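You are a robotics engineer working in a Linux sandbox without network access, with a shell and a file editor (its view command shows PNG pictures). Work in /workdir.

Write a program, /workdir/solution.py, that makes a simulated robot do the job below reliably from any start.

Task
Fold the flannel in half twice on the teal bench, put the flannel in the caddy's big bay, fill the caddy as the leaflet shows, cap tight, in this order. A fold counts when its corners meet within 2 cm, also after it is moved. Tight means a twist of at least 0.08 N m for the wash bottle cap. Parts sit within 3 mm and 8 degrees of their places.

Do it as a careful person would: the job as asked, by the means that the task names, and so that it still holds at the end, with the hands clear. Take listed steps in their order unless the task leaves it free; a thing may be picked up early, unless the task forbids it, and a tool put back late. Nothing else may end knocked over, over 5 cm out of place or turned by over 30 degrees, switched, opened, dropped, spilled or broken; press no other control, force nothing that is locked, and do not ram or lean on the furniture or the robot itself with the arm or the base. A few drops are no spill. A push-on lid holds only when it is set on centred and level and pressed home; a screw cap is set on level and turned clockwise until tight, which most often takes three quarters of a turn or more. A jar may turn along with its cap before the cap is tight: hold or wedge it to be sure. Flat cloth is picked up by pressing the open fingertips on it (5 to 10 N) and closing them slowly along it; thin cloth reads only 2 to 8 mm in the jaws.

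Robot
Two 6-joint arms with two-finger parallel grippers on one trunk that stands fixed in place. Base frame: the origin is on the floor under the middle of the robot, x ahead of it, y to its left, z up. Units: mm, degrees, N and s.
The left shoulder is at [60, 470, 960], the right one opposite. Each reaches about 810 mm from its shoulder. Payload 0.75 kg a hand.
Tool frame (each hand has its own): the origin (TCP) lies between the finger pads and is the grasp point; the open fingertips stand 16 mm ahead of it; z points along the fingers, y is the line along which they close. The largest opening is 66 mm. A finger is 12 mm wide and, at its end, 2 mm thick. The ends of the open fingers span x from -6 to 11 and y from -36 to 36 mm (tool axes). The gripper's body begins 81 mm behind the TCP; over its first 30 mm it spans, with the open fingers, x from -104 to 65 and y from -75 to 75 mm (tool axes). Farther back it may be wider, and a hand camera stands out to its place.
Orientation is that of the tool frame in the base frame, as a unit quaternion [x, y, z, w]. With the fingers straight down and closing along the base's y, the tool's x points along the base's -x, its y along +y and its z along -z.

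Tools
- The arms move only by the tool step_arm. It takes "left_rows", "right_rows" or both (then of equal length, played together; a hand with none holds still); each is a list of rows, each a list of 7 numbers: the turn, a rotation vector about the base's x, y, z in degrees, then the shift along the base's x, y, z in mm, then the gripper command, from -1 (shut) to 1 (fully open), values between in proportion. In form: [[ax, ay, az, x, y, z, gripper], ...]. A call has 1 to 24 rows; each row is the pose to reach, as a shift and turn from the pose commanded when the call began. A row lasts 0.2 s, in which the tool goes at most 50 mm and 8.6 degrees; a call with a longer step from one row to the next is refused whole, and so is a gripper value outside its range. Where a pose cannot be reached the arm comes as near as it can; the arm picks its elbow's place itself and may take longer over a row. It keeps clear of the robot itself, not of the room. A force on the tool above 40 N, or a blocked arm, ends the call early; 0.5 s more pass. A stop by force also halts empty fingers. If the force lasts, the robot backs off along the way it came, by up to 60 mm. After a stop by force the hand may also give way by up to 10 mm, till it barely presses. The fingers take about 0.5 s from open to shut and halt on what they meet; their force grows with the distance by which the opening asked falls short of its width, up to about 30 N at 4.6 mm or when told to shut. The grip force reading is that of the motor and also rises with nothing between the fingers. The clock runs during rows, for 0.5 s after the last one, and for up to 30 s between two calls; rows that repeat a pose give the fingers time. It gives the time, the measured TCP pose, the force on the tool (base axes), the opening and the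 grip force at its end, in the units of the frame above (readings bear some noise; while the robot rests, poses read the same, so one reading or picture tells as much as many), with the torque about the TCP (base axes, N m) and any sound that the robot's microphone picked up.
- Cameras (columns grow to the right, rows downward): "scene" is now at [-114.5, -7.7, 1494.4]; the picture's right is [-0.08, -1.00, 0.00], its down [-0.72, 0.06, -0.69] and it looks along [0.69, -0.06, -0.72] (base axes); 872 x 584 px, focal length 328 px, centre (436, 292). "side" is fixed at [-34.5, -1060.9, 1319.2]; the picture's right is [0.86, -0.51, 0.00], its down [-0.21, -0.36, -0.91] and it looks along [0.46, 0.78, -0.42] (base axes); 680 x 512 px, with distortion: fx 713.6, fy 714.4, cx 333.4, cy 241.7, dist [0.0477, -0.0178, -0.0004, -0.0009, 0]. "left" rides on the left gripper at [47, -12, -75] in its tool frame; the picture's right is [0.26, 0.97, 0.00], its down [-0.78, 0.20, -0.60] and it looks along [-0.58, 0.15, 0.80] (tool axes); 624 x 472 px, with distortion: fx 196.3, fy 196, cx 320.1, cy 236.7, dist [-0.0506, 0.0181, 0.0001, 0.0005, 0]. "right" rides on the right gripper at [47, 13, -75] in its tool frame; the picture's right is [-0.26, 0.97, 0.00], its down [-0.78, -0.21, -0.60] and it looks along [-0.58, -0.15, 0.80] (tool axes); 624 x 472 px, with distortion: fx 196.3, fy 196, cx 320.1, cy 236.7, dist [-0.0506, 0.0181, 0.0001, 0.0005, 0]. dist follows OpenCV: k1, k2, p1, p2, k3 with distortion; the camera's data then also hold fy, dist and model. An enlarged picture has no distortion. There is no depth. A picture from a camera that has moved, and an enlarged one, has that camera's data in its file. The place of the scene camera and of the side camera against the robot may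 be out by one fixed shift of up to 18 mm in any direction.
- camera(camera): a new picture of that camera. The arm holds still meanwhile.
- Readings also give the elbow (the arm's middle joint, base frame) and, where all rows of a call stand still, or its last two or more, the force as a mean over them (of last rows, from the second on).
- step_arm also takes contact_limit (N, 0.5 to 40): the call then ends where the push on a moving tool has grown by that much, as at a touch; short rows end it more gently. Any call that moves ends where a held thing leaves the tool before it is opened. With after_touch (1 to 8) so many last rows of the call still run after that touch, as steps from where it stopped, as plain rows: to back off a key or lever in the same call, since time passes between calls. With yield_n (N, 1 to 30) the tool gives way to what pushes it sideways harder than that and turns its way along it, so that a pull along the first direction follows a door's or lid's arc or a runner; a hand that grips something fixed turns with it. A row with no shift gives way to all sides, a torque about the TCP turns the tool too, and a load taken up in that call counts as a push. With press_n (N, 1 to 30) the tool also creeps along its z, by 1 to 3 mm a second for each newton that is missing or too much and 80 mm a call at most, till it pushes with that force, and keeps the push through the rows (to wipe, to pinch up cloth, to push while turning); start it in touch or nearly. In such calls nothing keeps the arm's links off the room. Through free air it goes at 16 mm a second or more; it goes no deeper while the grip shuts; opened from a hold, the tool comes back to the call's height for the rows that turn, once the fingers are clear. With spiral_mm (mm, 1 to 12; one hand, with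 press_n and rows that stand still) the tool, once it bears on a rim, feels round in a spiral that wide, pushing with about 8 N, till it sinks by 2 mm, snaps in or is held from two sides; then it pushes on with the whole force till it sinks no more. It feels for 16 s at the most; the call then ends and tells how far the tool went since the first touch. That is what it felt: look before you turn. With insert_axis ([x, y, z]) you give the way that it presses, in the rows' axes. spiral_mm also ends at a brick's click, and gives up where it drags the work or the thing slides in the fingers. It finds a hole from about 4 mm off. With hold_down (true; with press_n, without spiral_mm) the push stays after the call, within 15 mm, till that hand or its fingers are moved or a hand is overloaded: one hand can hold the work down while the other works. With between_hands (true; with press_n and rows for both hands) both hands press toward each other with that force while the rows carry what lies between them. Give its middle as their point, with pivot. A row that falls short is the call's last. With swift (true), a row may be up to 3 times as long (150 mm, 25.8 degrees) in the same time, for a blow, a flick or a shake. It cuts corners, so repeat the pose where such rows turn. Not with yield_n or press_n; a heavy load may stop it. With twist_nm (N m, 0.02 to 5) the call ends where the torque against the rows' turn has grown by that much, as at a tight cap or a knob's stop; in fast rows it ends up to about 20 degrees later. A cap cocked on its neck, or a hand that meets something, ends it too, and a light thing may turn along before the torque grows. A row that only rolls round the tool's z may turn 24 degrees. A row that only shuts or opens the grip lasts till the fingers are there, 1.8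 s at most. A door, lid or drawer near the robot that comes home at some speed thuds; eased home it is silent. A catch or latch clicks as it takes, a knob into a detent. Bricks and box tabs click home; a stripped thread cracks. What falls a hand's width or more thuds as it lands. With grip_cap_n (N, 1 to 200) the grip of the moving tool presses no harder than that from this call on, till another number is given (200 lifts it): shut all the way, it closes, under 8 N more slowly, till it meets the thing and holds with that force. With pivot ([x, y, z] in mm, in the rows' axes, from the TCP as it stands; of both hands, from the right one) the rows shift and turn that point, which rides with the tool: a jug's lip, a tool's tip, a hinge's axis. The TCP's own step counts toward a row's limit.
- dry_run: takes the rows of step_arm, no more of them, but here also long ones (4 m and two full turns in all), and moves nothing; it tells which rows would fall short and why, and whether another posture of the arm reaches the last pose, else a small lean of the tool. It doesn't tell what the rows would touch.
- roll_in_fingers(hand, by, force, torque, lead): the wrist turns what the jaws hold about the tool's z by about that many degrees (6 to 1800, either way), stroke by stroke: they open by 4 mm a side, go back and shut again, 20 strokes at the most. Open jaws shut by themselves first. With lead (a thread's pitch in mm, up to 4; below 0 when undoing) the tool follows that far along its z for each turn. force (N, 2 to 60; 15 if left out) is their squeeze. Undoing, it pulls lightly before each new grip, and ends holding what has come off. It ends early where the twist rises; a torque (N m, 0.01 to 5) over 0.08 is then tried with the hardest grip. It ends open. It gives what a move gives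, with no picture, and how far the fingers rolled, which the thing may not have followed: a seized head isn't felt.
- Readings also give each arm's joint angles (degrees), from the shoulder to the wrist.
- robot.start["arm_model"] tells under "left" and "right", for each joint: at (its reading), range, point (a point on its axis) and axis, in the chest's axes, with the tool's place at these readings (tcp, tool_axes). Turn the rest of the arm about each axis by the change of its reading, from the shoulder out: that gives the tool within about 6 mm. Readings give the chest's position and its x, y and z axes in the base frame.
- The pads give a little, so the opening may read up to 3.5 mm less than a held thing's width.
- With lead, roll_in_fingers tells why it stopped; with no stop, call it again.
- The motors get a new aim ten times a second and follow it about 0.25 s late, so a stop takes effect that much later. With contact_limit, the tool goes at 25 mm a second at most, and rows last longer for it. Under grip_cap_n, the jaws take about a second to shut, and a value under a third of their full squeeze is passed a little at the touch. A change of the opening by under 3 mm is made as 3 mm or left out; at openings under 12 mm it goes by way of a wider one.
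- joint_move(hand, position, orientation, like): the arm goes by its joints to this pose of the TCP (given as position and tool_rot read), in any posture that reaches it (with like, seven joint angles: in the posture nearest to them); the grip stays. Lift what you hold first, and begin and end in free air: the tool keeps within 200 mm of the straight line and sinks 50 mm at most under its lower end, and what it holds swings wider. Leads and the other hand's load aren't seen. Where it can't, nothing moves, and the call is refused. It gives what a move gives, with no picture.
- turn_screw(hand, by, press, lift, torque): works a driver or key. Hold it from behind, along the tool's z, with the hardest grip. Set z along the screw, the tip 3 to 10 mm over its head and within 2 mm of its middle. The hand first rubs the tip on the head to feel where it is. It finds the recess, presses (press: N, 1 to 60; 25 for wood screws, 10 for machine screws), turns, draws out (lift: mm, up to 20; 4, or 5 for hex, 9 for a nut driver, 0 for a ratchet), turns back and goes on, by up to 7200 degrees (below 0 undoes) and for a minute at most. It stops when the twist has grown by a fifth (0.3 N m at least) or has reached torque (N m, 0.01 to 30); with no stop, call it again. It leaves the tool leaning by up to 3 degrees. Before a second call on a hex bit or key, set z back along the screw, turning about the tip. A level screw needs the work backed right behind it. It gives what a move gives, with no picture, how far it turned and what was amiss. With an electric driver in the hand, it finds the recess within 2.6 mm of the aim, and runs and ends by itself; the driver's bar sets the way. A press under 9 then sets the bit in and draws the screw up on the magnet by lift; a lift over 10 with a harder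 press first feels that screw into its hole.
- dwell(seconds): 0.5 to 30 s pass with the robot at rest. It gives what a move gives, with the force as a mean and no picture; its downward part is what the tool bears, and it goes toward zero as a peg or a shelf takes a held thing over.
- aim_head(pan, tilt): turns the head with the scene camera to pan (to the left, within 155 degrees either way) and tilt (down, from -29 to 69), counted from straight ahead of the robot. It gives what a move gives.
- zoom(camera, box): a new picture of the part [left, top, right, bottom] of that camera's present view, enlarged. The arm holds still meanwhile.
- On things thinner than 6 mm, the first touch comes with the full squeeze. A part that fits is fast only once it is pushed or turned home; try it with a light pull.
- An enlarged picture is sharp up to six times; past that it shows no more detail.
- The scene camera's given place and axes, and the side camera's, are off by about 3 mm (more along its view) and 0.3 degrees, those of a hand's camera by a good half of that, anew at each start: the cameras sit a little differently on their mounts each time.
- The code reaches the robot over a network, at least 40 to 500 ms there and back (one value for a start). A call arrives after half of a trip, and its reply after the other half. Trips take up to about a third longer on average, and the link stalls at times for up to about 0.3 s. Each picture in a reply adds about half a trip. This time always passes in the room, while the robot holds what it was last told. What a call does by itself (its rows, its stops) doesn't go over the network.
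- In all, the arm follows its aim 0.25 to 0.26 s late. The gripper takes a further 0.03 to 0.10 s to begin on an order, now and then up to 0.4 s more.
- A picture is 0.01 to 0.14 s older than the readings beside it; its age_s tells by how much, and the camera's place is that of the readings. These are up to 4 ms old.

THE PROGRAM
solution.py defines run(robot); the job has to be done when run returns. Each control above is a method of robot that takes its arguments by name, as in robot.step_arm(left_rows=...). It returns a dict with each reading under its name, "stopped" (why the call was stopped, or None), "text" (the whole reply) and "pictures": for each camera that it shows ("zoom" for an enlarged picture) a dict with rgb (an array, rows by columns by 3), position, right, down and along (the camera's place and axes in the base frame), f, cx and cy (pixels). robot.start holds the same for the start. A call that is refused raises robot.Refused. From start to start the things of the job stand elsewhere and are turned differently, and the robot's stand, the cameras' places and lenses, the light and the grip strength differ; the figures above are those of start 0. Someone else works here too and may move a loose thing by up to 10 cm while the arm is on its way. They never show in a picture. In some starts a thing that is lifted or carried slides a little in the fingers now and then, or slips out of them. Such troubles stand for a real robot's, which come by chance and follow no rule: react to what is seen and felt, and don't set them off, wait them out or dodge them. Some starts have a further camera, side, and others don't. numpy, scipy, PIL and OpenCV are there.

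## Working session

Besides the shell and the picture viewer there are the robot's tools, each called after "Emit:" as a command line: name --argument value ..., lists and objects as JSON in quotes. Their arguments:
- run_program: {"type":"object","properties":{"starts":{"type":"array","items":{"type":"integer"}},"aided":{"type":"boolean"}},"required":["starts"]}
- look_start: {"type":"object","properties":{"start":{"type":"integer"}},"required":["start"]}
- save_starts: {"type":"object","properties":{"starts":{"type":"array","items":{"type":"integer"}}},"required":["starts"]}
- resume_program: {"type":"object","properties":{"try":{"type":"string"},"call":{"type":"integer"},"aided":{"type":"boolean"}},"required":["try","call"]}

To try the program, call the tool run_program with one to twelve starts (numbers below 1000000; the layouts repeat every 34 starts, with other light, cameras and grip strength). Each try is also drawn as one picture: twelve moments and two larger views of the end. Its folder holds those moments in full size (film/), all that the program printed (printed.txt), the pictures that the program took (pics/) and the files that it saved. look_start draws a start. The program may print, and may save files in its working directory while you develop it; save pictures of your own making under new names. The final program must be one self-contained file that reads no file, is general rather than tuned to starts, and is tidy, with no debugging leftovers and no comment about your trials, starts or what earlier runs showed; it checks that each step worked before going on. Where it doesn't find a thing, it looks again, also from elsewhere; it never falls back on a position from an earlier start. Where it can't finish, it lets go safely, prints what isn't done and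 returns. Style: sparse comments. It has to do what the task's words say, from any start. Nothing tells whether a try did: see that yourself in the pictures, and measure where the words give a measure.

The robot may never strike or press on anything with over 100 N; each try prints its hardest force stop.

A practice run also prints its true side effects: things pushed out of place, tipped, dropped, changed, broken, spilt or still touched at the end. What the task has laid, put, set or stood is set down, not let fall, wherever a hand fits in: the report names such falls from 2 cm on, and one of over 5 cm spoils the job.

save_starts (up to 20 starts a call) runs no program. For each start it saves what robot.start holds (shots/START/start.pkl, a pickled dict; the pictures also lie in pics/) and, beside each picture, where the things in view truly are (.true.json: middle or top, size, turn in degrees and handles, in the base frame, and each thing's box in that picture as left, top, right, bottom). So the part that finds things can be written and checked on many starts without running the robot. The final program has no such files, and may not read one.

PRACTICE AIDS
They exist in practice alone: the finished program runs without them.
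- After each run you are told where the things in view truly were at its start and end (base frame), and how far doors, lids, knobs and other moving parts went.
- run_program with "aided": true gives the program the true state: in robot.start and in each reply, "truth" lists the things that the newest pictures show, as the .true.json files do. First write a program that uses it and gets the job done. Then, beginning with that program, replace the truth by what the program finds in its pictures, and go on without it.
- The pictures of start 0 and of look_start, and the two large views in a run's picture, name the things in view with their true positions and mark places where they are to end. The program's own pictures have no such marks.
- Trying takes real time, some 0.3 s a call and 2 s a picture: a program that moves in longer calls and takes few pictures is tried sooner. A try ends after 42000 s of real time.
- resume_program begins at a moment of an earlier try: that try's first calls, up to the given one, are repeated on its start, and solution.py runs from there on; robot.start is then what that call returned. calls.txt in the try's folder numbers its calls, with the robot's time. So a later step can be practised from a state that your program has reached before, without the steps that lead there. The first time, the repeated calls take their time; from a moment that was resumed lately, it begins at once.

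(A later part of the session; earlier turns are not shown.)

```bash
cd /workdir; cat src/q_fold.py
```

```text
# ---------------------------------------------------------------- folding

TURNED_OVER = pose(R=np.diag([-1.0, 1.0, -1.0]))
TURNED_ROUND = pose(R=np.diag([-1.0, -1.0, 1.0]))
# For so many layers: the jaws' opening, how far in from the left and right they pinch, their forward tilt, their push.
PINCHES = {1: (36, (26, 26), 1, 5), 2: (48, (16, 26), 3, 7)}


def tip_pose(arm, p, yaw=0.0, width=0.0, lean=10.0, dip=0.0):
    """The hand turned to the other one, jaws along yaw, its nearer fingertip at p (z from the bench).
    It leans further, and then tips forward, as far as its reach demands."""
    side = np.sign(arm.shoulder[1])
    for total in np.arange(lean, 85):
        over = min(total, max(lean, 35))
        R = rot(np.cross(toward(yaw), UP) * (dip + total - over) * DEG) @ hand_pose(p, yaw - 90 * side, over)[:3, :3]
        T = pose(p + UP * (BENCH + 6 * np.sin(over * DEG)), R) @ pose((-4, side * width / 2, -TIP))
        if arm.stretch(T) < -8:
            break
    return T


def level_pose(arm, p, facing, lean=0.0):
    """The middle between the fingertips at p (z from the bench), leaning toward facing, and more if the reach demands."""
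    for lean in np.arange(lean, 60, 0.5):
        T = hand_pose(p + UP * (BENCH + 6 * np.sin(lean * DEG)), facing, lean) @ pose((-4, 0, -TIP))
        if arm.stretch(T) < -10:
            break
    return T


def above(p, height):
    return np.asarray(p) * (1, 1, 0) + height * UP


class Folding(Parts):
    """Folds the flannel with both hands, always from its near edge to its far one, in a lane beside the caddy."""

    def __init__(self, robot):
        super().__init__(robot)
        self.pattern = self.hold = None

    @property
    def hands(self):
        return self.left, self.right

    @property
    def lane(self):
        """The near edge before a fold, the far edge after it, and the right edge."""
        x, y = self.caddy[:2, 3]
        return max(292, x - 155), max(450, x - 10), y + 143

    def flannel(self, height):
        """With the hands out of the way: a view of the flannel on the bench, and its outline."""
        for arm in self.hands:
            self.park(arm)
        low, high = self.caddy[:3, 3] + vec(-240, 60, 0), self.caddy[:3, 3] + vec(260, 700, 0)
        view = self.scene(box_corners(low, high))
        view.hide(apply(self.caddy, box_corners((-165, -103, 0), (165, 103, RIM))), 2)
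        points = flannel_points(view, low, high, height)
        if len(points) < 8000:
            raise Trouble("the flannel was not found")
        outline = Outline(points)
        note('outline', outline.corners[:, :2].round().tolist(), 2 * outline.half[:2], outline.yaw); cloth_note(self, view, 'flannel', seen=outline.corners)  #dev
        return view, outline

    # Hands on the cloth

    def poses(self, points, yaw=0.0, share=25.0, **shape):
        """Poses for the hands at these points. Close together they lean apart, the right one by share at least."""
        poses = {arm: tip_pose(arm, p, yaw, **shape) for arm, p in points.items()}
        if len(points) == 2 and norm(points[self.left] - points[self.right]) < 200:
            poses[self.right] = tip_pose(self.right, points[self.right], yaw, lean=share, **shape)
            lean = np.degrees(np.arcsin(poses[self.right][:3, 2] @ toward(yaw + 90)))
            poses[self.left] = tip_pose(self.left, points[self.left], yaw, lean=max(64 - lean, 20), **shape)
        return poses

    def move(self, stops, speed, yaw=0.0, trim=False, arms=None, **shape):
        poses = [self.poses(points, yaw, **shape) for points in stops]
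        go({arm: [P[arm] for P in poses] for arm in arms or stops[0]}, speed=speed, width=shape.get("width"), trim=trim)

    def hover(self, points, yaw=0.0, **shape):
        for arm, T in self.poses(points, yaw, **shape).items():
            self.travel(T, arm=arm, width=shape.get("width", 0))

    def press(self, arms, drop, force, tries=5):
        """Lowers the hands by drop and presses down with about this force, until they are raised again."""
        free = {arm: np.clip(arm.value("wrist_force")[2], 1.5, 6) for arm in arms}
        more = dict.fromkeys(arms, force)
        for lower in [drop] + [0] * (tries - 1):
            for arm in more:
                arm.push += more[arm]
            if lower:
                go({arm: [shifted(arm.aim, -UP * lower)] for arm in more}, speed=30)
            else:
                play({arm: ([arm.holding(arm.goal)], arm.grip) for arm in more})
            short = {arm: force + free[arm] - arm.value("wrist_force")[2] for arm in more}
            note('  press', [(a.side, '%.1f push %.1f f %.1f' % (tip_height(a), a.push, force - short[a]), a.value('wrist_force')[:2]) for a in more])  #dev
            more = {arm: max(min(short[arm], force), (580 / norm((arm.aim[:3, 3] - arm.shoulder)[:2])) ** 2)
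                    for arm in more if short[arm] > force / 5}
            if not more:
                break

    def tow(self, arm, spot, shift, height):
        """Pulls the flannel along by a spot near its leading edge, under the shut fingertips."""
        T = hand_pose(above(spot, BENCH + height + 2), heading(shift), 20) @ pose((-4, 0, -TIP))
        self.travel(shifted(T, 40 * UP), arm=arm, width=0)
        arm.go(shifted(T, 10 * UP), speed=80)
        self.press([arm], 10 + height, 8)
        arm.go(shifted(arm.aim, shift), speed=40)
        note('  towed', shift, arm.value('wrist_force'), tip_height(arm))  #dev
        arm.go(shifted(arm.aim, 50 * UP), speed=80)

    def slide(self, outline, end, spots):
        """Drags the folded flannel to this pose under the shut fingertips, set on these spots of it."""
        def least(T):
            return apply(T, SQUARE * outline.half).min(0) * vec(1, 1, 0)

        change = gap(end, outline.T)
        bound = np.minimum(least(outline.T), least(end))
        path = [nudged(outline.T, change * s) for s in np.linspace(0, 1, int(norm(change * vec(1, 1, 0, 0, 0, 190)) / 25) + 2)]
        path = [shifted(T, np.maximum(bound - least(T), 0)) for T in path]

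        def at(T, height):
            return {arm: above(apply(T, spot), height) for arm, spot in spots.items()}

        self.hover(at(path[0], 40))
        self.move([at(path[0], 12)], 80)
        self.press(spots, 11, 5)
        self.move([at(T, 1) for T in path[1:]], 70)
        note('  slid', [(a.side, a.value('wrist_force')) for a in spots])  #dev
        self.move([at(path[-1], 50)], 80)

    def pat(self, spots, yaw):
        """Presses the corners at these spots flat, first a little way in from their sides."""
        for inset in (13, 4):
            def at(height):
                return {arm: above(p - np.sign(arm.shoulder[1]) * inset * toward(yaw + 90), height) for arm, p in spots.items()}

            self.move([at(32)], 80, yaw, width=12)
            self.move([at(22)], 60, yaw, True, width=12)
            self.press(spots, 22, 6, 1)
            self.move([at(32)], 80, yaw, width=12)

    def corner(self, arm, guess, ahead, inward, layers, inset=14):
        view = arm.look(widened(guess[None], 65))
        view.hide(apply(self.caddy, box_corners((-165, -103, 0), (165, 103, RIM))), 6)
        seen = corner_in(view, guess, ahead, inward, 1.5 * layers, inset)
        note('  corner', arm.side, seen if seen is None else (seen[:2], (seen - guess)[:2])); keep_view(view, what='corner', guess=guess, seen=seen)  #dev
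        return seen

    def gather(self, arms):
        """Shuts the pressing fingers slowly. Returns False if a stop cut that short."""
        try:
            set_widths(arms, 0, int(arms[0].width / 13) + 1)
        except Stopped:
            return False
        return True

    def pinch(self, outline, layers):
        """Pinches up the near edge, with all its layers, by its two corners.
        Returns False if it is no longer where the outline has it."""
        (width, insets, dip, force), yaw = PINCHES[layers], outline.yaw
        ahead, inward = toward(yaw), {self.left: toward(yaw - 90), self.right: toward(yaw + 90)}
        corners, inset, missing = dict(zip(self.hands, outline.corners)), dict(zip(self.hands, insets)), self.hands

        def at(height, forward=0.0):
            return {arm: above(corners[arm] + inset[arm] * inward[arm] + (forward - 5.5) * ahead, height) for arm in self.hands}

        def left_behind(arm):
            seen = self.corner(arm, corners[arm], ahead, inward[arm], layers)
            return seen is not None and (seen - corners[arm]) @ (ahead + inward[arm]) < 20

        self.hover(at(40), yaw, width=width, dip=dip)
        for attempt in range(4):
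            for arm in missing:
                seen = self.corner(arm, corners[arm], ahead, inward[arm], layers, inset[arm])
                if not attempt and (seen is None or norm(seen - corners[arm]) > 16):
                    return False
                corners[arm] = corners[arm] if seen is None else seen
            self.move([at(7 + layers)], 60, yaw, True, missing, width=width, dip=dip)
            self.press(missing, 7 + layers, force + attempt)
            note('  tips', [(a.side, apply(a.T, (4, -np.sign(a.shoulder[1]) * width / 2, TIP)) - at(BENCH)[a]) for a in missing])  #dev
            if self.gather(missing):
                note('  shut', self.left.width, self.right.width)  #dev
                self.move([at(35, width / 2 + 8)], 60, yaw)
                missing = [arm for arm in self.hands if arm.width < 1.1 * min(layers, 2) or layers > 1 and left_behind(arm)]
                note('  pinched', self.left.width, self.right.width, [a.side for a in missing])  #dev
                if not missing:
                    self.hold = norm(corners[self.left] - corners[self.right]) / 2 - vec(*insets)
                    return True
                self.move([at(4 + 2 * layers, width / 2 + 8)], 50, yaw)
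            set_widths(missing, width, 2)
            self.move([at(40)], 60, yaw, False, missing, width=width, dip=dip)
        raise Trouble("the flannel could not be pinched up")

    def apart(self, middle, yaw=0.0):
        return {arm: middle + toward(yaw + 90) * out for arm, out in zip(self.hands, self.hold * (1, -1))}

    def unroll(self, points, yaw):
        """Opens the jaws forward from where the nearer fingers are, so that the pinched edge unrolls."""
        widths = vec(12, 22, 34, 50)
        poses = [self.poses(points, yaw, width=width) for width in widths]
        play({arm: (arm.commands([P[arm] for P in poses]), arm.grip_for(widths)) for arm in self.hands})

    def far_corners(self, marks, layers):
        """The far corners of the part that lies on the bench, as the hands see them near these marks."""
        seen = [self.corner(arm, mark, toward(180), toward(way), layers) for arm, mark, way in zip(self.hands, marks, (-90, 90))]
        return np.array([mark if p is None else p for mark, p in zip(marks, seen)])

    def fold(self, outline, layers, turned, patch, ends, weights):
        """Lays the held edge on the far one, and anew while it misses. turned: the pose of the pattern on the turned
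        part if all were exact; patch: the bounds of a piece that will lie flat; ends: its two ends, of these weights."""
        pattern, (_, far, edge) = self.pattern, self.lane
        track, low, bite = edge + outline.half[1] - 3, 7 + 4 * layers, 42 - 4 * layers
        self.move([self.apart(vec(far - back, track, height)) for back, height in ((190, 85), (232, 100))], 90)
        self.move([self.apart(vec(far - 130, track, 92))], 80)
        marks = self.far_corners(above(apply(flat_pose(far - HALF, track) @ turned, ends), BENCH), layers)
        yaw, lying = heading(marks[0] - marks[1]) - 90, UP * (5 * layers)
        points = self.apart(above(marks.mean(0) - toward(yaw) * bite, low), yaw)
        for left in (3, 2, 1, 0):
            arc = [{arm: above(p - toward(yaw) * back, height) for arm, p in points.items()}
                   for back, height in ((45, 80), (17, 52), (4, 28), (0, low))]
            self.move(arc, 70, yaw)
            marks = self.far_corners(marks, layers)
            view = self.scene(widened(np.r_[marks, marks - (HALF, 0, 0)], 30))
            T, score = pattern.find(view, laid_on(ends, marks + lying, turned) @ turned, *patch)
            at = apply(T, ends)
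            misses = (marks - at)[:, :2]
            cloth_note(self, view, 'over', marks=marks, ends=at, lines=apply(T, pattern.patch(*patch)))  #dev
            hinge = at.mean(0) - toward(yaw) * HALF
            ways = np.stack([np.tile(toward(yaw), (2, 1)), np.cross(UP, at - hinge)], -1)[:, :2]
            (slip, turn), *_ = np.linalg.lstsq((ways * weights[:, None, None]).reshape(4, 2), (misses * weights[:, None]).ravel(), rcond=None)
            note('  over', score, at[:, :2].round(1).tolist(), misses.round(1).tolist(), slip, turn / DEG)  #dev
            if score < 0.45 or not left or (np.linalg.norm(ways @ (slip, turn), axis=1) * weights).max() < 3.5:
                break
            self.move([{arm: above(p - toward(yaw) * back, height) for arm, p in points.items()} for back, height in ((25, 50), (70, 88))], 80, yaw)
            points = {arm: p + toward(yaw) * slip + np.cross(UP, p - hinge) * turn for arm, p in points.items()}
        checkpoint(self, 'over%d' % layers)  #dev
        self.unroll(points, yaw)
        points = {arm: points[arm] + toward(yaw) * ((mark - points[arm]) @ toward(yaw) - 7) for arm, mark in zip(self.hands, marks)}
        self.move([points], 50, yaw, width=44, dip=8)
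        self.press(self.hands, low - 2 * layers, 4, 2)
        self.move([{arm: above(p, 35) for arm, p in points.items()}], 80, yaw, width=44, dip=8)
        cloth_note(self, self.scene(widened(marks, 30)), 'unrolled')  #dev
        if layers == 2:
            self.rise(self.left, 70)
            self.left.go(shifted(self.left.aim, vec(0, 60, 20)))
        self.pat({arm: mark - 14 * toward(yaw) for arm, mark, weight in zip(self.hands, marks, weights) if weight == 1}, yaw)

    def first_fold(self):
        """Takes the open flannel, towing it first if its near corners are cramped or out of reach, and folds it."""
        least = max(self.left.error[6] + 265, self.caddy[0, 3] - 195)
        for _ in range(7):
            view, outline = self.flannel(2)
            if not outline.measures(2 * HALF + 10, 2 * HALF + 6, 20):
                raise Trouble("the flannel does not lie open and flat")
            outline.complete()
            self.pattern = self.pattern or Pattern(view, outline)
            lack = least - outline.corners[:2, 0].min()
            beyond = norm((outline.corners[1] - self.right.shoulder)[:2]) - 685
            if lack > 0:
                spot = apply(outline.T, (125, np.clip(12 * outline.yaw, -50, 110), 0))
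                self.tow(self.left, spot, toward(0) * (lack + 12), 0)
            elif beyond > 0:
                self.tow(self.left, apply(outline.T, (-30, -130, 0)), toward(-90) * (beyond + 15), 0)
            elif self.pinch(outline, 1):
                self.fold(outline, 1, TURNED_OVER, ((-85, -200), (-15, 200)), self.pattern.corners[:2], vec(1, 1))
                checkpoint(self, 'fold1')  #dev
                return
        raise Trouble("the flannel could not be taken by its corners")

    def turn(self):
        near, _, edge = self.lane
        view, outline = self.flannel(5)
        self.slide(outline, flat_pose(near + HALF, edge + HALF / 2, -94), {self.left: vec(-52, 110, 0), self.right: vec(55, -130, 0)})
        checkpoint(self, 'turned')  #dev

    def second_fold(self):
        self.turn()
        for _ in range(3):
            view, outline = self.flannel(5)
            if self.pinch(outline, 2):
                break
        turned = flat_pose(0, HALF / 2, -90, 0) @ TURNED_OVER @ TURNED_ROUND
        self.fold(outline, 2, turned, ((15, -85), (200, -15)), np.array([self.pattern.middles[1], self.pattern.corners[2]]), vec(0.25, 1))
        checkpoint(self, 'fold2')  #dev

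    # Into the bay

    @property
    def bay(self):
        return self.caddy @ pose(above(BAY, 0))

    def packet(self):
        """With the hands out of the way: the outline of the folded flannel, in the bay or beside it,
        and by how many quarter turns its loose corners, where the red hems meet, come to lie at the far left."""
        for arm in self.hands:
            self.park(arm)
        low, high = self.bay[:3, 3] + vec(-300, -115, 0), self.bay[:3, 3] + vec(135, 450, 0)
        view = self.scene(box_corners(low, high))
        wood = np.median(view.pick(redness(view), view.project(apply(self.caddy, lattice((-160, -100, RIM), (160, -100, RIM), 4)))))
        points = flannel_points(view, low, high, 12, np.clip(wood + 0.1, 0.5, 0.66))
        if len(points) < 8000:
            raise Trouble("the flannel was not found")
        outline, red = Outline(points), view.pick(redness(view), view.project(points + 12 * UP))
        view.hide(np.r_[points[::40], points[::40] + 30 * UP], 8)
        self.follow_caddy(view)
        hems = apply(inv(outline.T), points[red >= np.percentile(red, 95)]).mean(0)
        note('packet', wood, apply(inv(self.bay), outline.corners)[:, :2].round().tolist(), 2 * outline.half[:2], outline.yaw, heading(hems)); cloth_note(self, view, 'packet', seen=outline.corners)  #dev
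        return outline, round(wrap(45 - heading(hems)) / 90)

    def draw_in(self, start, end, lean=0.0):
        """Drags the packet within the bay under the right fingertips, which press on it at start."""
        shares = np.linspace(0, 1, int(norm(end - start) / 30) + 2)[1:]
        self.right.go(*(level_pose(self.right, above(start + (end - start) * s, 11), 78, lean * (1 - s)) for s in shares), speed=50)
        self.right.go(shifted(self.right.aim, 45 * UP), speed=60)

    def centre(self, outline):
        """Draws the packet, which is mostly inside the bay, to its middle."""
        arm, middle = self.right, apply(inv(self.bay), outline.corners.mean(0))
        start = middle + vec(0, min(40 - middle[1], 0), 0)
        start, end = apply(self.bay, [start, start - middle])
        self.travel(level_pose(arm, above(start, 60), 78), width=30)
        arm.go(level_pose(arm, above(start, 25), 78), speed=80, trim=True)
        self.press([arm], 14, 6)
        self.draw_in(start, end)

    def beside_bay(self):
        """Where the packet waits to cross the wall: nearer to the robot if the reach demands it."""
        for x in range(-4, -45, -4):
            if max(norm((apply(self.bay, (x + dx, y, 0)) - arm.shoulder)[:2])
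                   for arm, dx, y in ((self.left, 40, 130), (self.right, 0, 155))) < 715:
                break
        return self.bay @ pose((x, 221, 0))

    def cross_wall(self, outline):
        """The left hand presses the corners together and pushes, while the right one lifts the crease over the wall.
        Then the right one presses all layers inside the bay and draws the rest in."""
        left, right = self.hands
        ahead, inward = toward(outline.yaw), toward(outline.yaw + 90)
        pin, crease = outline.corners[3] - 36 * ahead - 26 * inward, outline.corners[1:3].mean(0) + 9 * inward
        way = self.bay[:3, 1] * (128 - apply(inv(self.bay), pin)[1])
        facings = {left: left.bearing(pin + way) - 10, right: right.bearing(crease) + 10}

        def at(arm, p, height):
            return level_pose(arm, above(p, height), facings[arm], 38 if arm is left else 30)

        self.travel(at(left, pin, 50), arm=left, width=30)
        self.travel(at(right, crease, 50), arm=right, width=42)
        go({left: [at(left, pin, 16)], right: [at(right, crease, 15)]}, speed=60, trim=True)
        self.press(self.hands, 13, 6)
        if not self.gather([right]):
            return
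        right.go(at(right, crease + 8 * inward, 30), at(right, crease + 20 * inward, 52), speed=50)
        note('  crease', right.width)  #dev
        if right.width < 1.2:
            return
        go({left: [at(left, pin + way * s, 3) for s in (0.55, 1)],
            right: [at(right, crease + way * s + slack * inward, height) for s, slack, height in ((0.55, 20, 52), (1, 12, 30))]}, speed=50)
        right.set_width(42, 3)
        start = apply(self.bay, (apply(inv(self.bay), crease)[0] + 12, 70, 0))
        right.go(shifted(right.aim, 22 * UP), speed=60)
        go({left: [at(left, pin + way + 14 * inward, 3)], right: [level_pose(right, above(start, 45), 78, 37)]}, speed=50)
        right.go(level_pose(right, above(start, 25), 78, 37), speed=50, trim=True)
        self.press([right], 14, 5)
        cloth_note(self, self.scene(widened(outline.corners, 90)), 'pressed')  #dev
        left.go(shifted(left.aim, 50 * UP), speed=60)
        self.draw_in(start, apply(self.bay, (12, -53, 0)), 37)

    def stow(self):
        """Turns the packet's crease toward the caddy, and brings the packet over the wall into the bay."""
        for _ in range(10):
            (outline, quarters), beside = self.packet(), self.beside_bay()
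            local, miss = apply(inv(self.bay), outline.points), gap(outline.T, beside)
            if (np.abs(local[:, :2]) < (92, 95)).mean(0).min() > 0.995:
                checkpoint(self, 'stowed')  #dev
                return
            try:
                if np.percentile(local[:, 1], 20) < 45:
                    self.centre(outline)
                elif quarters:
                    spot = 62 * toward(30 if quarters > 0 else 100)
                    end = flat_pose(*outline.T[:2, 3], np.copysign(90, quarters))
                    self.slide(outline, end, {self.left: spot, self.right: -spot})
                elif np.abs(miss / vec(15, 10, 1, 1, 1, 8 * DEG)).max() > 1:
                    self.slide(outline, beside, {self.left: vec(30, 50, 0), self.right: vec(-45, -45, 0)})
                else:
                    checkpoint(self, 'beside')  #dev
                    self.cross_wall(outline)
            except Stopped as stop:
                note('STOPPED', stop)  #dev
            self.let_be()
        raise Trouble("the flannel could not be brought into the bay")

    def let_be(self):
        """Opens the hands that pinch the flannel, close over it, and raises them."""
        for arm in self.hands:
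            if arm.width < 20 and arm.aim[2, 3] < BENCH + 130:
                arm.go(shifted(arm.aim, UP * min(BENCH + 42 - arm.aim[2, 3], 0)), speed=50)
                arm.set_width(46, 2)
            self.rise(arm, 80)
```

```bash
cd /workdir; cat src/a_geom.py src/b_arm.py
```

```text
import copy

import cv2
import numpy as np
from scipy import ndimage

BENCH = 740.0
UP = np.array([0.0, 0.0, 1.0])
DEG = np.pi / 180


class Trouble(Exception):
    """A step did not work out."""


class Stopped(Trouble):
    """A move ended early: the hand met something or lost what it held."""


# ---------------------------------------------------------------- geometry

def vec(*values):
    return np.array(values, float)


def norm(v):
    return float(np.linalg.norm(v))


def unit(v):
    v = np.asarray(v, float)
    return v / (np.linalg.norm(v, axis=-1, keepdims=True) + 1e-12)


def wrap(angle, period=360.0):
    return (angle + period / 2) % period - period / 2


def heading(v):
    return float(np.degrees(np.arctan2(v[1], v[0])))


def toward(degrees):
    return vec(np.cos(degrees * DEG), np.sin(degrees * DEG), 0)


def rot(rotvec):
    return cv2.Rodrigues(np.asarray(rotvec, float).reshape(3, 1))[0]


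def rotvec_of(R):
    v = vec(R[2, 1] - R[1, 2], R[0, 2] - R[2, 0], R[1, 0] - R[0, 1]) / 2
    cos = (np.trace(R) - 1) / 2
    if cos < -0.99:
        return cv2.Rodrigues(np.ascontiguousarray(R))[0].ravel()
    return unit(v) * np.arctan2(norm(v), cos)


def square_up(R):
    u, _, vt = np.linalg.svd(np.asarray(R, float))
    return u @ vt


def pose(p=(0, 0, 0), R=None):
    T = np.eye(4)
    T[:3, 3] = p
    if R is not None:
        T[:3, :3] = R
    return T


def flat_pose(x, y, yaw=0.0, z=BENCH):
    return pose((x, y, z), rot(UP * yaw * DEG))


def inv(T):
    return pose(-T[:3, :3].T @ T[:3, 3], T[:3, :3].T)


def apply(T, points):
    return np.asarray(points, float) @ T[:3, :3].T + T[:3, 3]


def nudged(T, d):
    """T shifted by d[:3] and turned about its own origin by d[3:], both in the outer axes."""
    return pose(T[:3, 3] + d[:3], rot(d[3:]) @ T[:3, :3])


def shifted(T, d):
    return pose(T[:3, 3] + d, T[:3, :3])


def gap(A, B):
    """The nudge that takes B to A."""
    return np.r_[A[:3, 3] - B[:3, 3], rotvec_of(A[:3, :3] @ B[:3, :3].T)]


def mean_pose(poses):
    mean = np.mean(poses, 0)
    return pose(mean[:3, 3], square_up(mean[:3, :3]))


def lever(arm):
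    """Carries a nudge about one point over to a point that lies at arm from it."""
    M = np.eye(6)
    M[:3, 3:] = [[0, arm[2], -arm[1]], [-arm[2], 0, arm[0]], [arm[1], -arm[0], 0]]
    return M


def spread(shift, turn):
    return np.diag(np.r_[np.ones(3) * shift, np.ones(3) * turn * DEG] ** 2)


def tilt_of(T):
    return float(np.degrees(np.arccos(np.clip(T[2, 2], -1, 1))))


def hand_pose(p, facing, lean=0.0, lean_to=None):
    """Fingers down with the camera looking toward facing; the tips lean out toward lean_to."""
    R = rot(UP * facing * DEG) @ np.diag([-1.0, 1.0, -1.0])
    way = toward(facing if lean_to is None else lean_to)
    return pose(p, rot(np.cross(way, UP) * lean * DEG) @ R)


def facing_of(T):
    return heading(np.cross(T[:3, 1], UP))


class View:
    """A picture with its camera."""

    def __init__(self, picture):
        self.rgb = np.asarray(picture["rgb"])
        axes = np.column_stack([picture["right"], picture["down"], picture["along"]])
        self.T = self.told = pose(picture["position"], square_up(axes))
        self.f = vec(picture["f"], picture.get("fy", picture["f"]))
        self.c = vec(picture["cx"], picture["cy"]) - 0.5
        self.dist = np.array(picture.get("dist", [0.0] * 5), float)
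        self.size = vec(self.rgb.shape[1], self.rgb.shape[0])
        self.hidden = np.zeros(self.rgb.shape[:2], bool)

    @property
    def eye(self):
        return self.T[:3, 3]

    def _bend(self, x, y):
        k1, k2, p1, p2, k3 = self.dist
        r2 = np.minimum(x * x + y * y, 6.0)
        return (1 + r2 * (k1 + r2 * (k2 + r2 * k3)),
                2 * p1 * x * y + p2 * (r2 + 2 * x * x), p1 * (r2 + 2 * y * y) + 2 * p2 * x * y)

    def project(self, points):
        X = (np.asarray(points, float) - self.eye) @ self.T[:3, :3]
        z = np.maximum(X[..., 2], 0.02 * np.linalg.norm(X, axis=-1) + 1e-6)
        x, y = X[..., 0] / z, X[..., 1] / z
        g, dx, dy = self._bend(x, y)
        return np.stack([x * g + dx, y * g + dy], -1) * self.f + self.c

    def rays(self, pixels):
        d = (np.asarray(pixels, float) - self.c) / self.f
        x, y = d[..., 0], d[..., 1]
        for _ in range(8 if self.dist.any() else 0):
            g, dx, dy = self._bend(x, y)
            x, y = (d[..., 0] - dx) / g, (d[..., 1] - dy) / g
        return unit(np.stack([x, y, np.ones_like(x)], -1) @ self.T[:3, :3].T)

    def on_plane(self, pixels, z):
        D = self.rays(pixels)
        return self.eye + D * ((z - self.eye[2]) / np.minimum(D[..., 2], -1e-3))[..., None]

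    def sees(self, pixels, margin=5):
        inside = ((pixels >= margin) & (pixels <= self.size - 1 - margin)).all(-1)
        return inside & ~self.pick(self.hidden, pixels)

    def scale(self, point):
        """Pixels to a millimetre at this point."""
        return self.f[0] / max((np.asarray(point) - self.eye) @ self.T[:3, 2], 20.0)

    def pick(self, image, pixels):
        at = np.clip(pixels, 0, self.size - 1).round().astype(int)
        return image[at[..., 1], at[..., 0]]

    def box_about(self, points, margin=3):
        """The part of the picture to enlarge so that it shows these points."""
        pixels = self.project(points)
        half = np.clip(max((np.ptp(pixels, axis=0) / 2 + margin) / self.size), 1 / 12, 0.5) * self.size
        middle = np.clip((pixels.min(0) + pixels.max(0)) / 2, half, self.size - half)
        return [int(v) for v in np.clip(np.r_[middle - half, middle + half].round(), 0, np.r_[self.size, self.size])]

    def hide(self, points, grow=3):
        """Marks what lies behind the convex hull of these points as not to be used."""
        hull = cv2.convexHull(np.clip(self.project(points), -3000, 3000).round().astype(np.int32))
        mask = np.zeros(self.hidden.shape, np.uint8)
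        cv2.fillConvexPoly(mask, hull, 1)
        if grow:
            cv2.polylines(mask, [hull], True, 1, 2 * grow)
        self.hidden = self.hidden | (mask > 0)


class Plan:
    """A level grid over the bench: rows run along x, columns along y."""

    def __init__(self, low, high, step):
        self.low, self.step = np.asarray(low, float)[:2], step
        self.shape = tuple(np.ceil((np.asarray(high)[:2] - self.low) / step).astype(int) + 1)
        self.xy = self.world(np.stack(np.indices(self.shape), -1))

    def world(self, cells):
        return self.low + np.asarray(cells, float) * self.step

    def cells(self, points):
        return (np.asarray(points, float)[..., :2] - self.low) / self.step

    def warp(self, view, z, image=None):
        """The picture laid out on the plane at height z, and where it is valid."""
        pixels = view.project(np.dstack([self.xy, np.full(self.shape, float(z))]))
        image = view.rgb if image is None else image
        flat = cv2.remap(image, pixels.astype(np.float32), None, cv2.INTER_LINEAR,
                         borderMode=cv2.BORDER_REPLICATE)
        return flat.astype(np.float32), view.sees(pixels, 1)

    def fill(self, polygon):
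        mask = np.zeros(self.shape, np.uint8)
        cv2.fillPoly(mask, [(self.cells(polygon)[:, ::-1] * 16).round().astype(np.int32)], 1, shift=4)
        return mask > 0


def widened(points, margin):
    return box_corners(points.min(0) - margin, points.max(0) + margin)


def box_corners(low, high):
    return np.array([[x, y, z] for x in (low[0], high[0]) for y in (low[1], high[1])
                     for z in (low[2], high[2])], float)


def ring(radius, z, count=24):
    a = np.arange(count) * 2 * np.pi / count
    return np.stack([radius * np.cos(a), radius * np.sin(a), np.full(count, float(z))], 1)
# ---------------------------------------------------------------- arms

JOINTS = [0, 1, 3, 4, 5, 6]
REACH = 597.0
WRIST = 200.0
TIP = 16.0
OPEN = 66.0
STIFFNESS = vec(250e3, 500e3, 400e3, 60e3, 150e3, 20e3)
# Unknowns of an arm: joint zeros, foot shift and turn, camera mount shift and turn, sag.
DOUBT = np.r_[[2 * DEG] * 6, 11, 11, 5, [0.35 * DEG] * 3, [0.5] * 3, [0.25 * DEG] * 3, [0.3 * DEG] * 2]


class Arm:
    """One arm, moved in the bench's frame. It learns how its readings differ from where it truly is."""

    def __init__(self, robot, side):
        self.robot, self.side, self.reply = robot, side, robot.start
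        model = robot.start["arm_model"][side]
        chest = np.array(robot.start["chest position"], float)
        self.home = np.radians(model["at"])[JOINTS]
        self.limits = np.radians(model["range"])[JOINTS]
        self.points = np.array(model["point"], float)[JOINTS] + chest
        self.axes = unit(np.array(model["axis"], float)[JOINTS])
        self.tool = pose(np.array(model["tcp"]) + chest, square_up(np.array(model["tool_axes"]).T))
        self.shoulder = self.points[1]
        self.error = np.zeros(len(DOUBT))
        self.error_cov = np.diag(DOUBT ** 2)
        self.sightings = []
        self.grip, self.push = 1.0, 0.0
        self.take(robot.start)
        self.wide = View(robot.start["pictures"][side])
        self.mounts, self.lenses = [inv(self.read) @ self.wide.told], []
        self.lens = self.mounts[0]
        self.find_fingers(self.wide)
        self.command, self.aim, self.goal = None, self.T, self.q
        self.trend, self.bias, self.adrift = np.zeros(6), np.zeros(6), True

    def _chain(self, q):
        R, t = np.eye(3), np.zeros(3)
        points, axes = np.zeros((6, 3)), np.zeros((6, 3))
        for j in range(6):
            points[j], axes[j] = R @ self.points[j] + t, R @ self.axes[j]
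            turn = rot(axes[j] * (q[j] - self.home[j]))
            R, t = turn @ R, turn @ (t - points[j]) + points[j]
        T = pose(t, R) @ self.tool
        return T, np.r_[np.cross(axes, T[:3, 3] - points).T, axes.T], points

    def _true(self, q, error=None):
        e = self.error if error is None else error
        T, J, points = self._chain(q)
        out = [norm((points[4] - points[j])[:2]) / 500 for j in (1, 2)]
        T, J, _ = self._chain(q + e[:6] + np.r_[0, e[18:20] * out, 0, 0, 0])
        foot = pose(self.shoulder + e[6:9], rot(e[9:12])) @ pose(-self.shoulder)
        return foot @ T, J

    def _solve(self, T, q, forward):
        for _ in range(30):
            now, J = forward(q)[:2]
            miss = gap(T, now) * vec(1, 1, 1, 200, 200, 200)
            if norm(miss) < 0.01:
                break
            J = J * vec(1, 1, 1, 200, 200, 200)[:, None]
            step = np.linalg.solve(J.T @ J + 4 * np.eye(6), J.T @ miss)
            q = q + step * min(1, 0.4 / np.abs(step).max())
            q[2] = max(q[2], 19 * DEG)
        return q

    def take(self, reply):
        self.reply = reply
        x, y, z, w = unit(self.value("tool_rot"))
        R = rot(unit(vec(x, y, z)) * 2 * np.arctan2(norm(vec(x, y, z)), w))
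        self.read = pose(self.value("position"), R)
        self.q = self._solve(self.read, np.radians(self.value("joint angles"))[JOINTS], self._chain)

    def value(self, name):
        return np.array(self.reply[f"{self.side}_{name}"], float)

    @property
    def T(self):
        return self._true(self.q)[0] @ inv(self._chain(self.q)[0]) @ self.read

    @property
    def facing(self):
        return facing_of(self.aim)

    @property
    def roll(self):
        return wrap(self.facing - self.bearing(self.aim[:3, 3]))

    @property
    def width(self):
        return float(self.value("width"))

    def stretch(self, T):
        """How far beyond comfortable reach this tool pose lies (negative: within)."""
        return norm(apply(T, (0, 0, -WRIST)) - self.shoulder - self.error[6:9]) - REACH

    def bend(self, T):
        """By how many degrees the wrist is bent in this tool pose."""
        to = apply(T, (0, 0, -WRIST)) - self.shoulder
        rise = np.arcsin(to[2] / norm(to)) - np.arccos(min(norm(to) / 606, 1))
        return np.degrees(np.arccos(T[:3, 2] @ (toward(heading(to)) * np.cos(rise) + UP * np.sin(rise))))

    def bearing(self, p):
        return heading(np.asarray(p)[:2] - self.shoulder[:2])

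    # Seeing

    def _camera(self, q, error):
        return self._true(q, error)[0] @ self.lens @ pose(error[12:15], rot(error[15:18]))

    def _camera_slopes(self, q):
        T = self._camera(q, self.error)
        return T, np.stack([gap(self._camera(q, self.error + d), T) / d.sum()
                            for d in np.diag(DOUBT * 0.01)], 1)

    def camera_cov(self):
        H = self._camera_slopes(self.q)[1]
        return H @ self.error_cov @ H.T + spread(0.5, 0.15)

    def placed(self, view):
        view.tool = self.T
        view.T = view.tool @ self.lens @ pose(self.error[12:15], rot(self.error[15:18]))
        return view

    def look(self, around=None):
        """A picture from the hand, enlarged about these points if any are given."""
        if around is None:
            picture = self.robot.camera(camera=self.side)["pictures"][self.side]
        else:
            box = self.placed(copy.copy(self.wide)).box_about(around)
            picture = self.robot.zoom(camera=self.side, box=box)["pictures"]["zoom"]
        view = View(picture)
        self.mounts = self.mounts[-30:] + [inv(self.read) @ view.told]
        self.read = view.told @ inv(mean_pose(self.mounts))
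        self.q = self._solve(self.read, self.q, self._chain)
        self.placed(view)
        for side in (-1, 1):
            for part in FINGER:
                view.hide(apply(view.tool, (part + vec(0, self.width / 2, 0)) * vec(1, side, 1)))
        return view

    def find_fingers(self, view):
        lens = fit_fingers(view, mean_pose(self.mounts), self.width)
        if lens is not None:
            self.lenses.append(lens)
            self.lens = mean_pose(self.lenses)

    def learn(self, camera, cov):
        """Takes in that the camera, at the present joint readings, truly stands at this pose."""
        self.sightings.append((self.q.copy(), camera, np.linalg.inv(cov + spread(0.3, 0.08))))
        for _ in range(3):
            A, b = np.diag(DOUBT ** -2), -self.error / DOUBT ** 2
            for q, seen, weight in self.sightings:
                T, H = self._camera_slopes(q)
                miss = gap(seen, T)
                weight = weight / (1 + (miss @ weight @ miss / 60 if _ else 0))
                A, b = A + H.T @ weight @ H, b + H.T @ weight @ miss
            self.error_cov = np.linalg.inv(A)
            self.error = self.error + self.error_cov @ b
        self.aim = self._true(self.goal)[0]

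    # Moving

    def _lead(self, q):
        """How far each joint's command has to lead it: by its sag, by its friction on the side it moves to,
        and by what it gives under the tool's downward push."""
        T, J, points = self._chain(q)
        out = norm(((T[:3, 3] + points[4]) / 2 - self.shoulder)[:2])
        low = vec(-0.32, 0.1 - 0.0042 * out, -0.92, -0.04, -0.17, -0.2)
        high = vec(0.3, 0.28 - 0.0014 * out, -0.14, 0.08, 0.12, 0.25)
        return ((high + low) + self.trend * (high - low)) / 2 * DEG + self.bias - self.push * J[2] / STIFFNESS

    def rest(self):
        """Takes the arm to be held just where it is, as it is after a stop."""
        self.trend, self.bias, self.push, self.adrift = np.zeros(6), np.zeros(6), 0.0, True
        self.command, self.aim, self.goal = self._chain(self.q + self._lead(self.q))[0], self.T, self.q

    def sync(self):
        """In free air: sets the commanded pose outright, if a stop has left it unknown."""
        if not self.adrift:
            return
        self.rest()
        T = self.command
        half = rotvec_of(T[:3, :3]) / 2
        quaternion = np.r_[unit(half) * np.sin(norm(half)), np.cos(norm(half))]
        try:
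            self.take(self.robot.joint_move(hand=self.side, position=T[:3, 3].tolist(), orientation=quaternion.tolist(),
                                             like=self.value("joint angles").tolist()))
        except self.robot.Refused:
            return
        self.aim, self.goal, self.adrift = self.T, self.q, False

    def commands(self, path, trim=False):
        """The commands that take the tool along these poses. With trim, the last move's miss is made up for."""
        q, commands = self.q, []
        if path[-1][2, 3] > self.aim[2, 3] + 8:
            self.push = 0.0
        for T in path:
            goal = self._solve(T, q, self._true)
            trend = np.clip(self.trend + (goal - q) / (0.08 * DEG), -1, 1)
            if trim and not commands:
                gain = np.where(trend * self.trend > 0, 1.0, 0.55) * vec(0.7, 0.7, 0.65, 0.45, 0.45, 0.45)
                self.bias = np.clip(self.bias + gain * (self.goal - q), -1.5 * DEG, 1.5 * DEG)
            self.bias = self.bias * np.exp(-np.abs(goal - q).max() / (40 * DEG))
            q, self.trend = goal, trend
            commands.append(self.holding(q))
        self.aim, self.goal = path[-1], q
        return commands

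    def holding(self, q):
        aim = q + self._lead(q)
        aim[2] = max(aim[2], 15 * DEG)
        return self._chain(aim)[0]

    def follow(self, path, width=None, trim=False, **options):
        """Plays tool poses, one a row."""
        play({self: (self.commands(path, trim), self.grip_for(width))}, **options)

    def grip_for(self, width):
        return self.grip if width is None else np.clip(np.asarray(width) / 33 - 1, -1, 1)

    def go(self, *stops, **options):
        go({self: stops}, **options)

    def raised(self, T, height):
        """T lifted to at least this height over the bench, and drawn in if it has to be."""
        T = shifted(T, UP * max(BENCH + height - T[2, 3], 0))
        while self.stretch(T) > 0:
            T = shifted(T, -2 * toward(self.bearing(T[:3, 3])))
        return T

    def arc(self, start, end, step=130.0):
        """Poses from start to end on an arc about the shoulder, so as to stay within reach and not wind the wrist up."""
        def unswung(T):
            way = self.bearing(T[:3, 3])
            turn = rot(UP * -way * DEG)
            roll = wrap(facing_of(T) - way)
            return vec(way, roll), pose(turn @ (T[:3, 3] - self.shoulder), rot(UP * -roll * DEG) @ turn @ T[:3, :3])

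        (a, A), (b, B) = unswung(start), unswung(end)
        count = int(max(norm(end[:3, 3] - start[:3, 3]), 3 * abs(b - a)[1], 200 * norm(gap(B, A)[3:])) / step) + 1
        poses = []
        for s in np.linspace(0, 1, count + 1):
            (way, roll), T = (a + (b - a) * s) * DEG, nudged(A, gap(B, A) * s)
            poses.append(self.raised(pose(self.shoulder + rot(UP * way) @ T[:3, 3], rot(UP * (way + roll)) @ T[:3, :3]), -99))
        return poses[:-1] + [end]

    def swing(self, T, speed=230.0, **options):
        self.go(*self.arc(self.aim, T)[1:], speed=speed, **options)

    def settle(self, T, point=(0, 0, 0), within=0.8, depth=1.2, turn=1.0, tries=6):
        """Corrects the pose until this point of the tool lies so near to where T would have it."""
        for left in range(tries, -1, -1):
            now = self.T
            miss, twist = apply(T, point) - apply(now, point), gap(T, now)[3:]
            near = norm(miss[:2]) <= within and abs(miss[2]) <= depth and norm(twist) <= turn * DEG
            note('   settle', miss, twist / DEG)  #dev
            if near or not left:
                return near
            R = rot(twist * np.clip(2 * norm(twist) / (turn * DEG) - 1, 0, 1)) @ now[:3, :3]
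            miss[2] *= np.clip(2 * abs(miss[2]) / depth - 1, 0, 1)
            goal = pose(apply(now, point) + miss - R @ np.asarray(point, float), R)
            self.follow([goal], trim=True)

    def set_width(self, width, rows=1, **options):
        set_widths([self], width, rows, **options)


def play(moves, **options):
    """Sends commanded poses and grips, the same number for each arm."""
    arms = list(moves)
    count = len(moves[arms[0]][0])
    rows = {arm: [] for arm in arms}
    last = {arm: arm.command for arm in arms}
    for k in range(count):
        steps = {arm: gap(moves[arm][0][k], last[arm]) for arm in arms}
        parts = int(max(max(norm(d[:3]) / 49, norm(d[3:]) / (8.4 * DEG)) for d in steps.values())) + 1
        for arm in arms:
            grip = np.broadcast_to(moves[arm][1], count)[k]
            rows[arm] += [(nudged(last[arm], steps[arm] * (i + 1) / parts), grip) for i in range(parts)]
            last[arm] = moves[arm][0][k]
    for first in range(0, len(rows[arms[0]]), 24):
        call = {}
        for arm in arms:
            batch = [(gap(T, arm.command), grip) for T, grip in rows[arm][first:first + 24]]
            call[f"{arm.side}_rows"] = [[float(v) for v in (*np.degrees(d[3:]), *d[:3], grip)] for d, grip in batch]
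        reply = arms[0].robot.step_arm(**call, **options)
        for arm in arms:
            arm.take(reply)
            arm.command, arm.grip = rows[arm][first:first + 24][-1]
            if reply["stopped"]:
                arm.rest()
        if reply["stopped"]:
            raise Stopped(reply["stopped"])


def go(stops, speed=200.0, width=None, trim=False, **options):
    """Moves each arm in straight lines through its tool poses, in step, easing out at the last."""
    paths = {arm: [arm.aim] for arm in stops}
    legs = list(zip(*stops.values()))
    for leg in legs:
        steps = {arm: gap(T, paths[arm][-1]) for arm, T in zip(stops, leg)}
        shift, turn = (max(norm(d[part]) for d in steps.values()) for part in (slice(3), slice(3, 6)))
        count = int(max(shift / (0.2 * speed), turn / (min(7.5, speed / 15) * DEG))) + 1
        shares = np.arange(1, count + 1) / count
        if leg is legs[-1] and max(shift, 200 * turn) / count > 10:
            shares = np.r_[shares[:-1], 1 - 0.4 / count, 1 - 0.12 / count, 1 - 0.02 / count, 1]
        for arm, path in paths.items():
            path += [nudged(path[-1], steps[arm] * s) for s in shares]
    play({arm: (arm.commands(path[1:], trim), arm.grip_for(width)) for arm, path in paths.items()}, **options)


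def set_widths(arms, width, rows=1, **options):
    """Moves the fingers, over so many rows, with the arms still."""
    play({arm: ([arm.command] * rows, np.linspace(arm.grip, arm.grip_for(width), rows + 1)[1:])
          for arm in arms}, **options)
```

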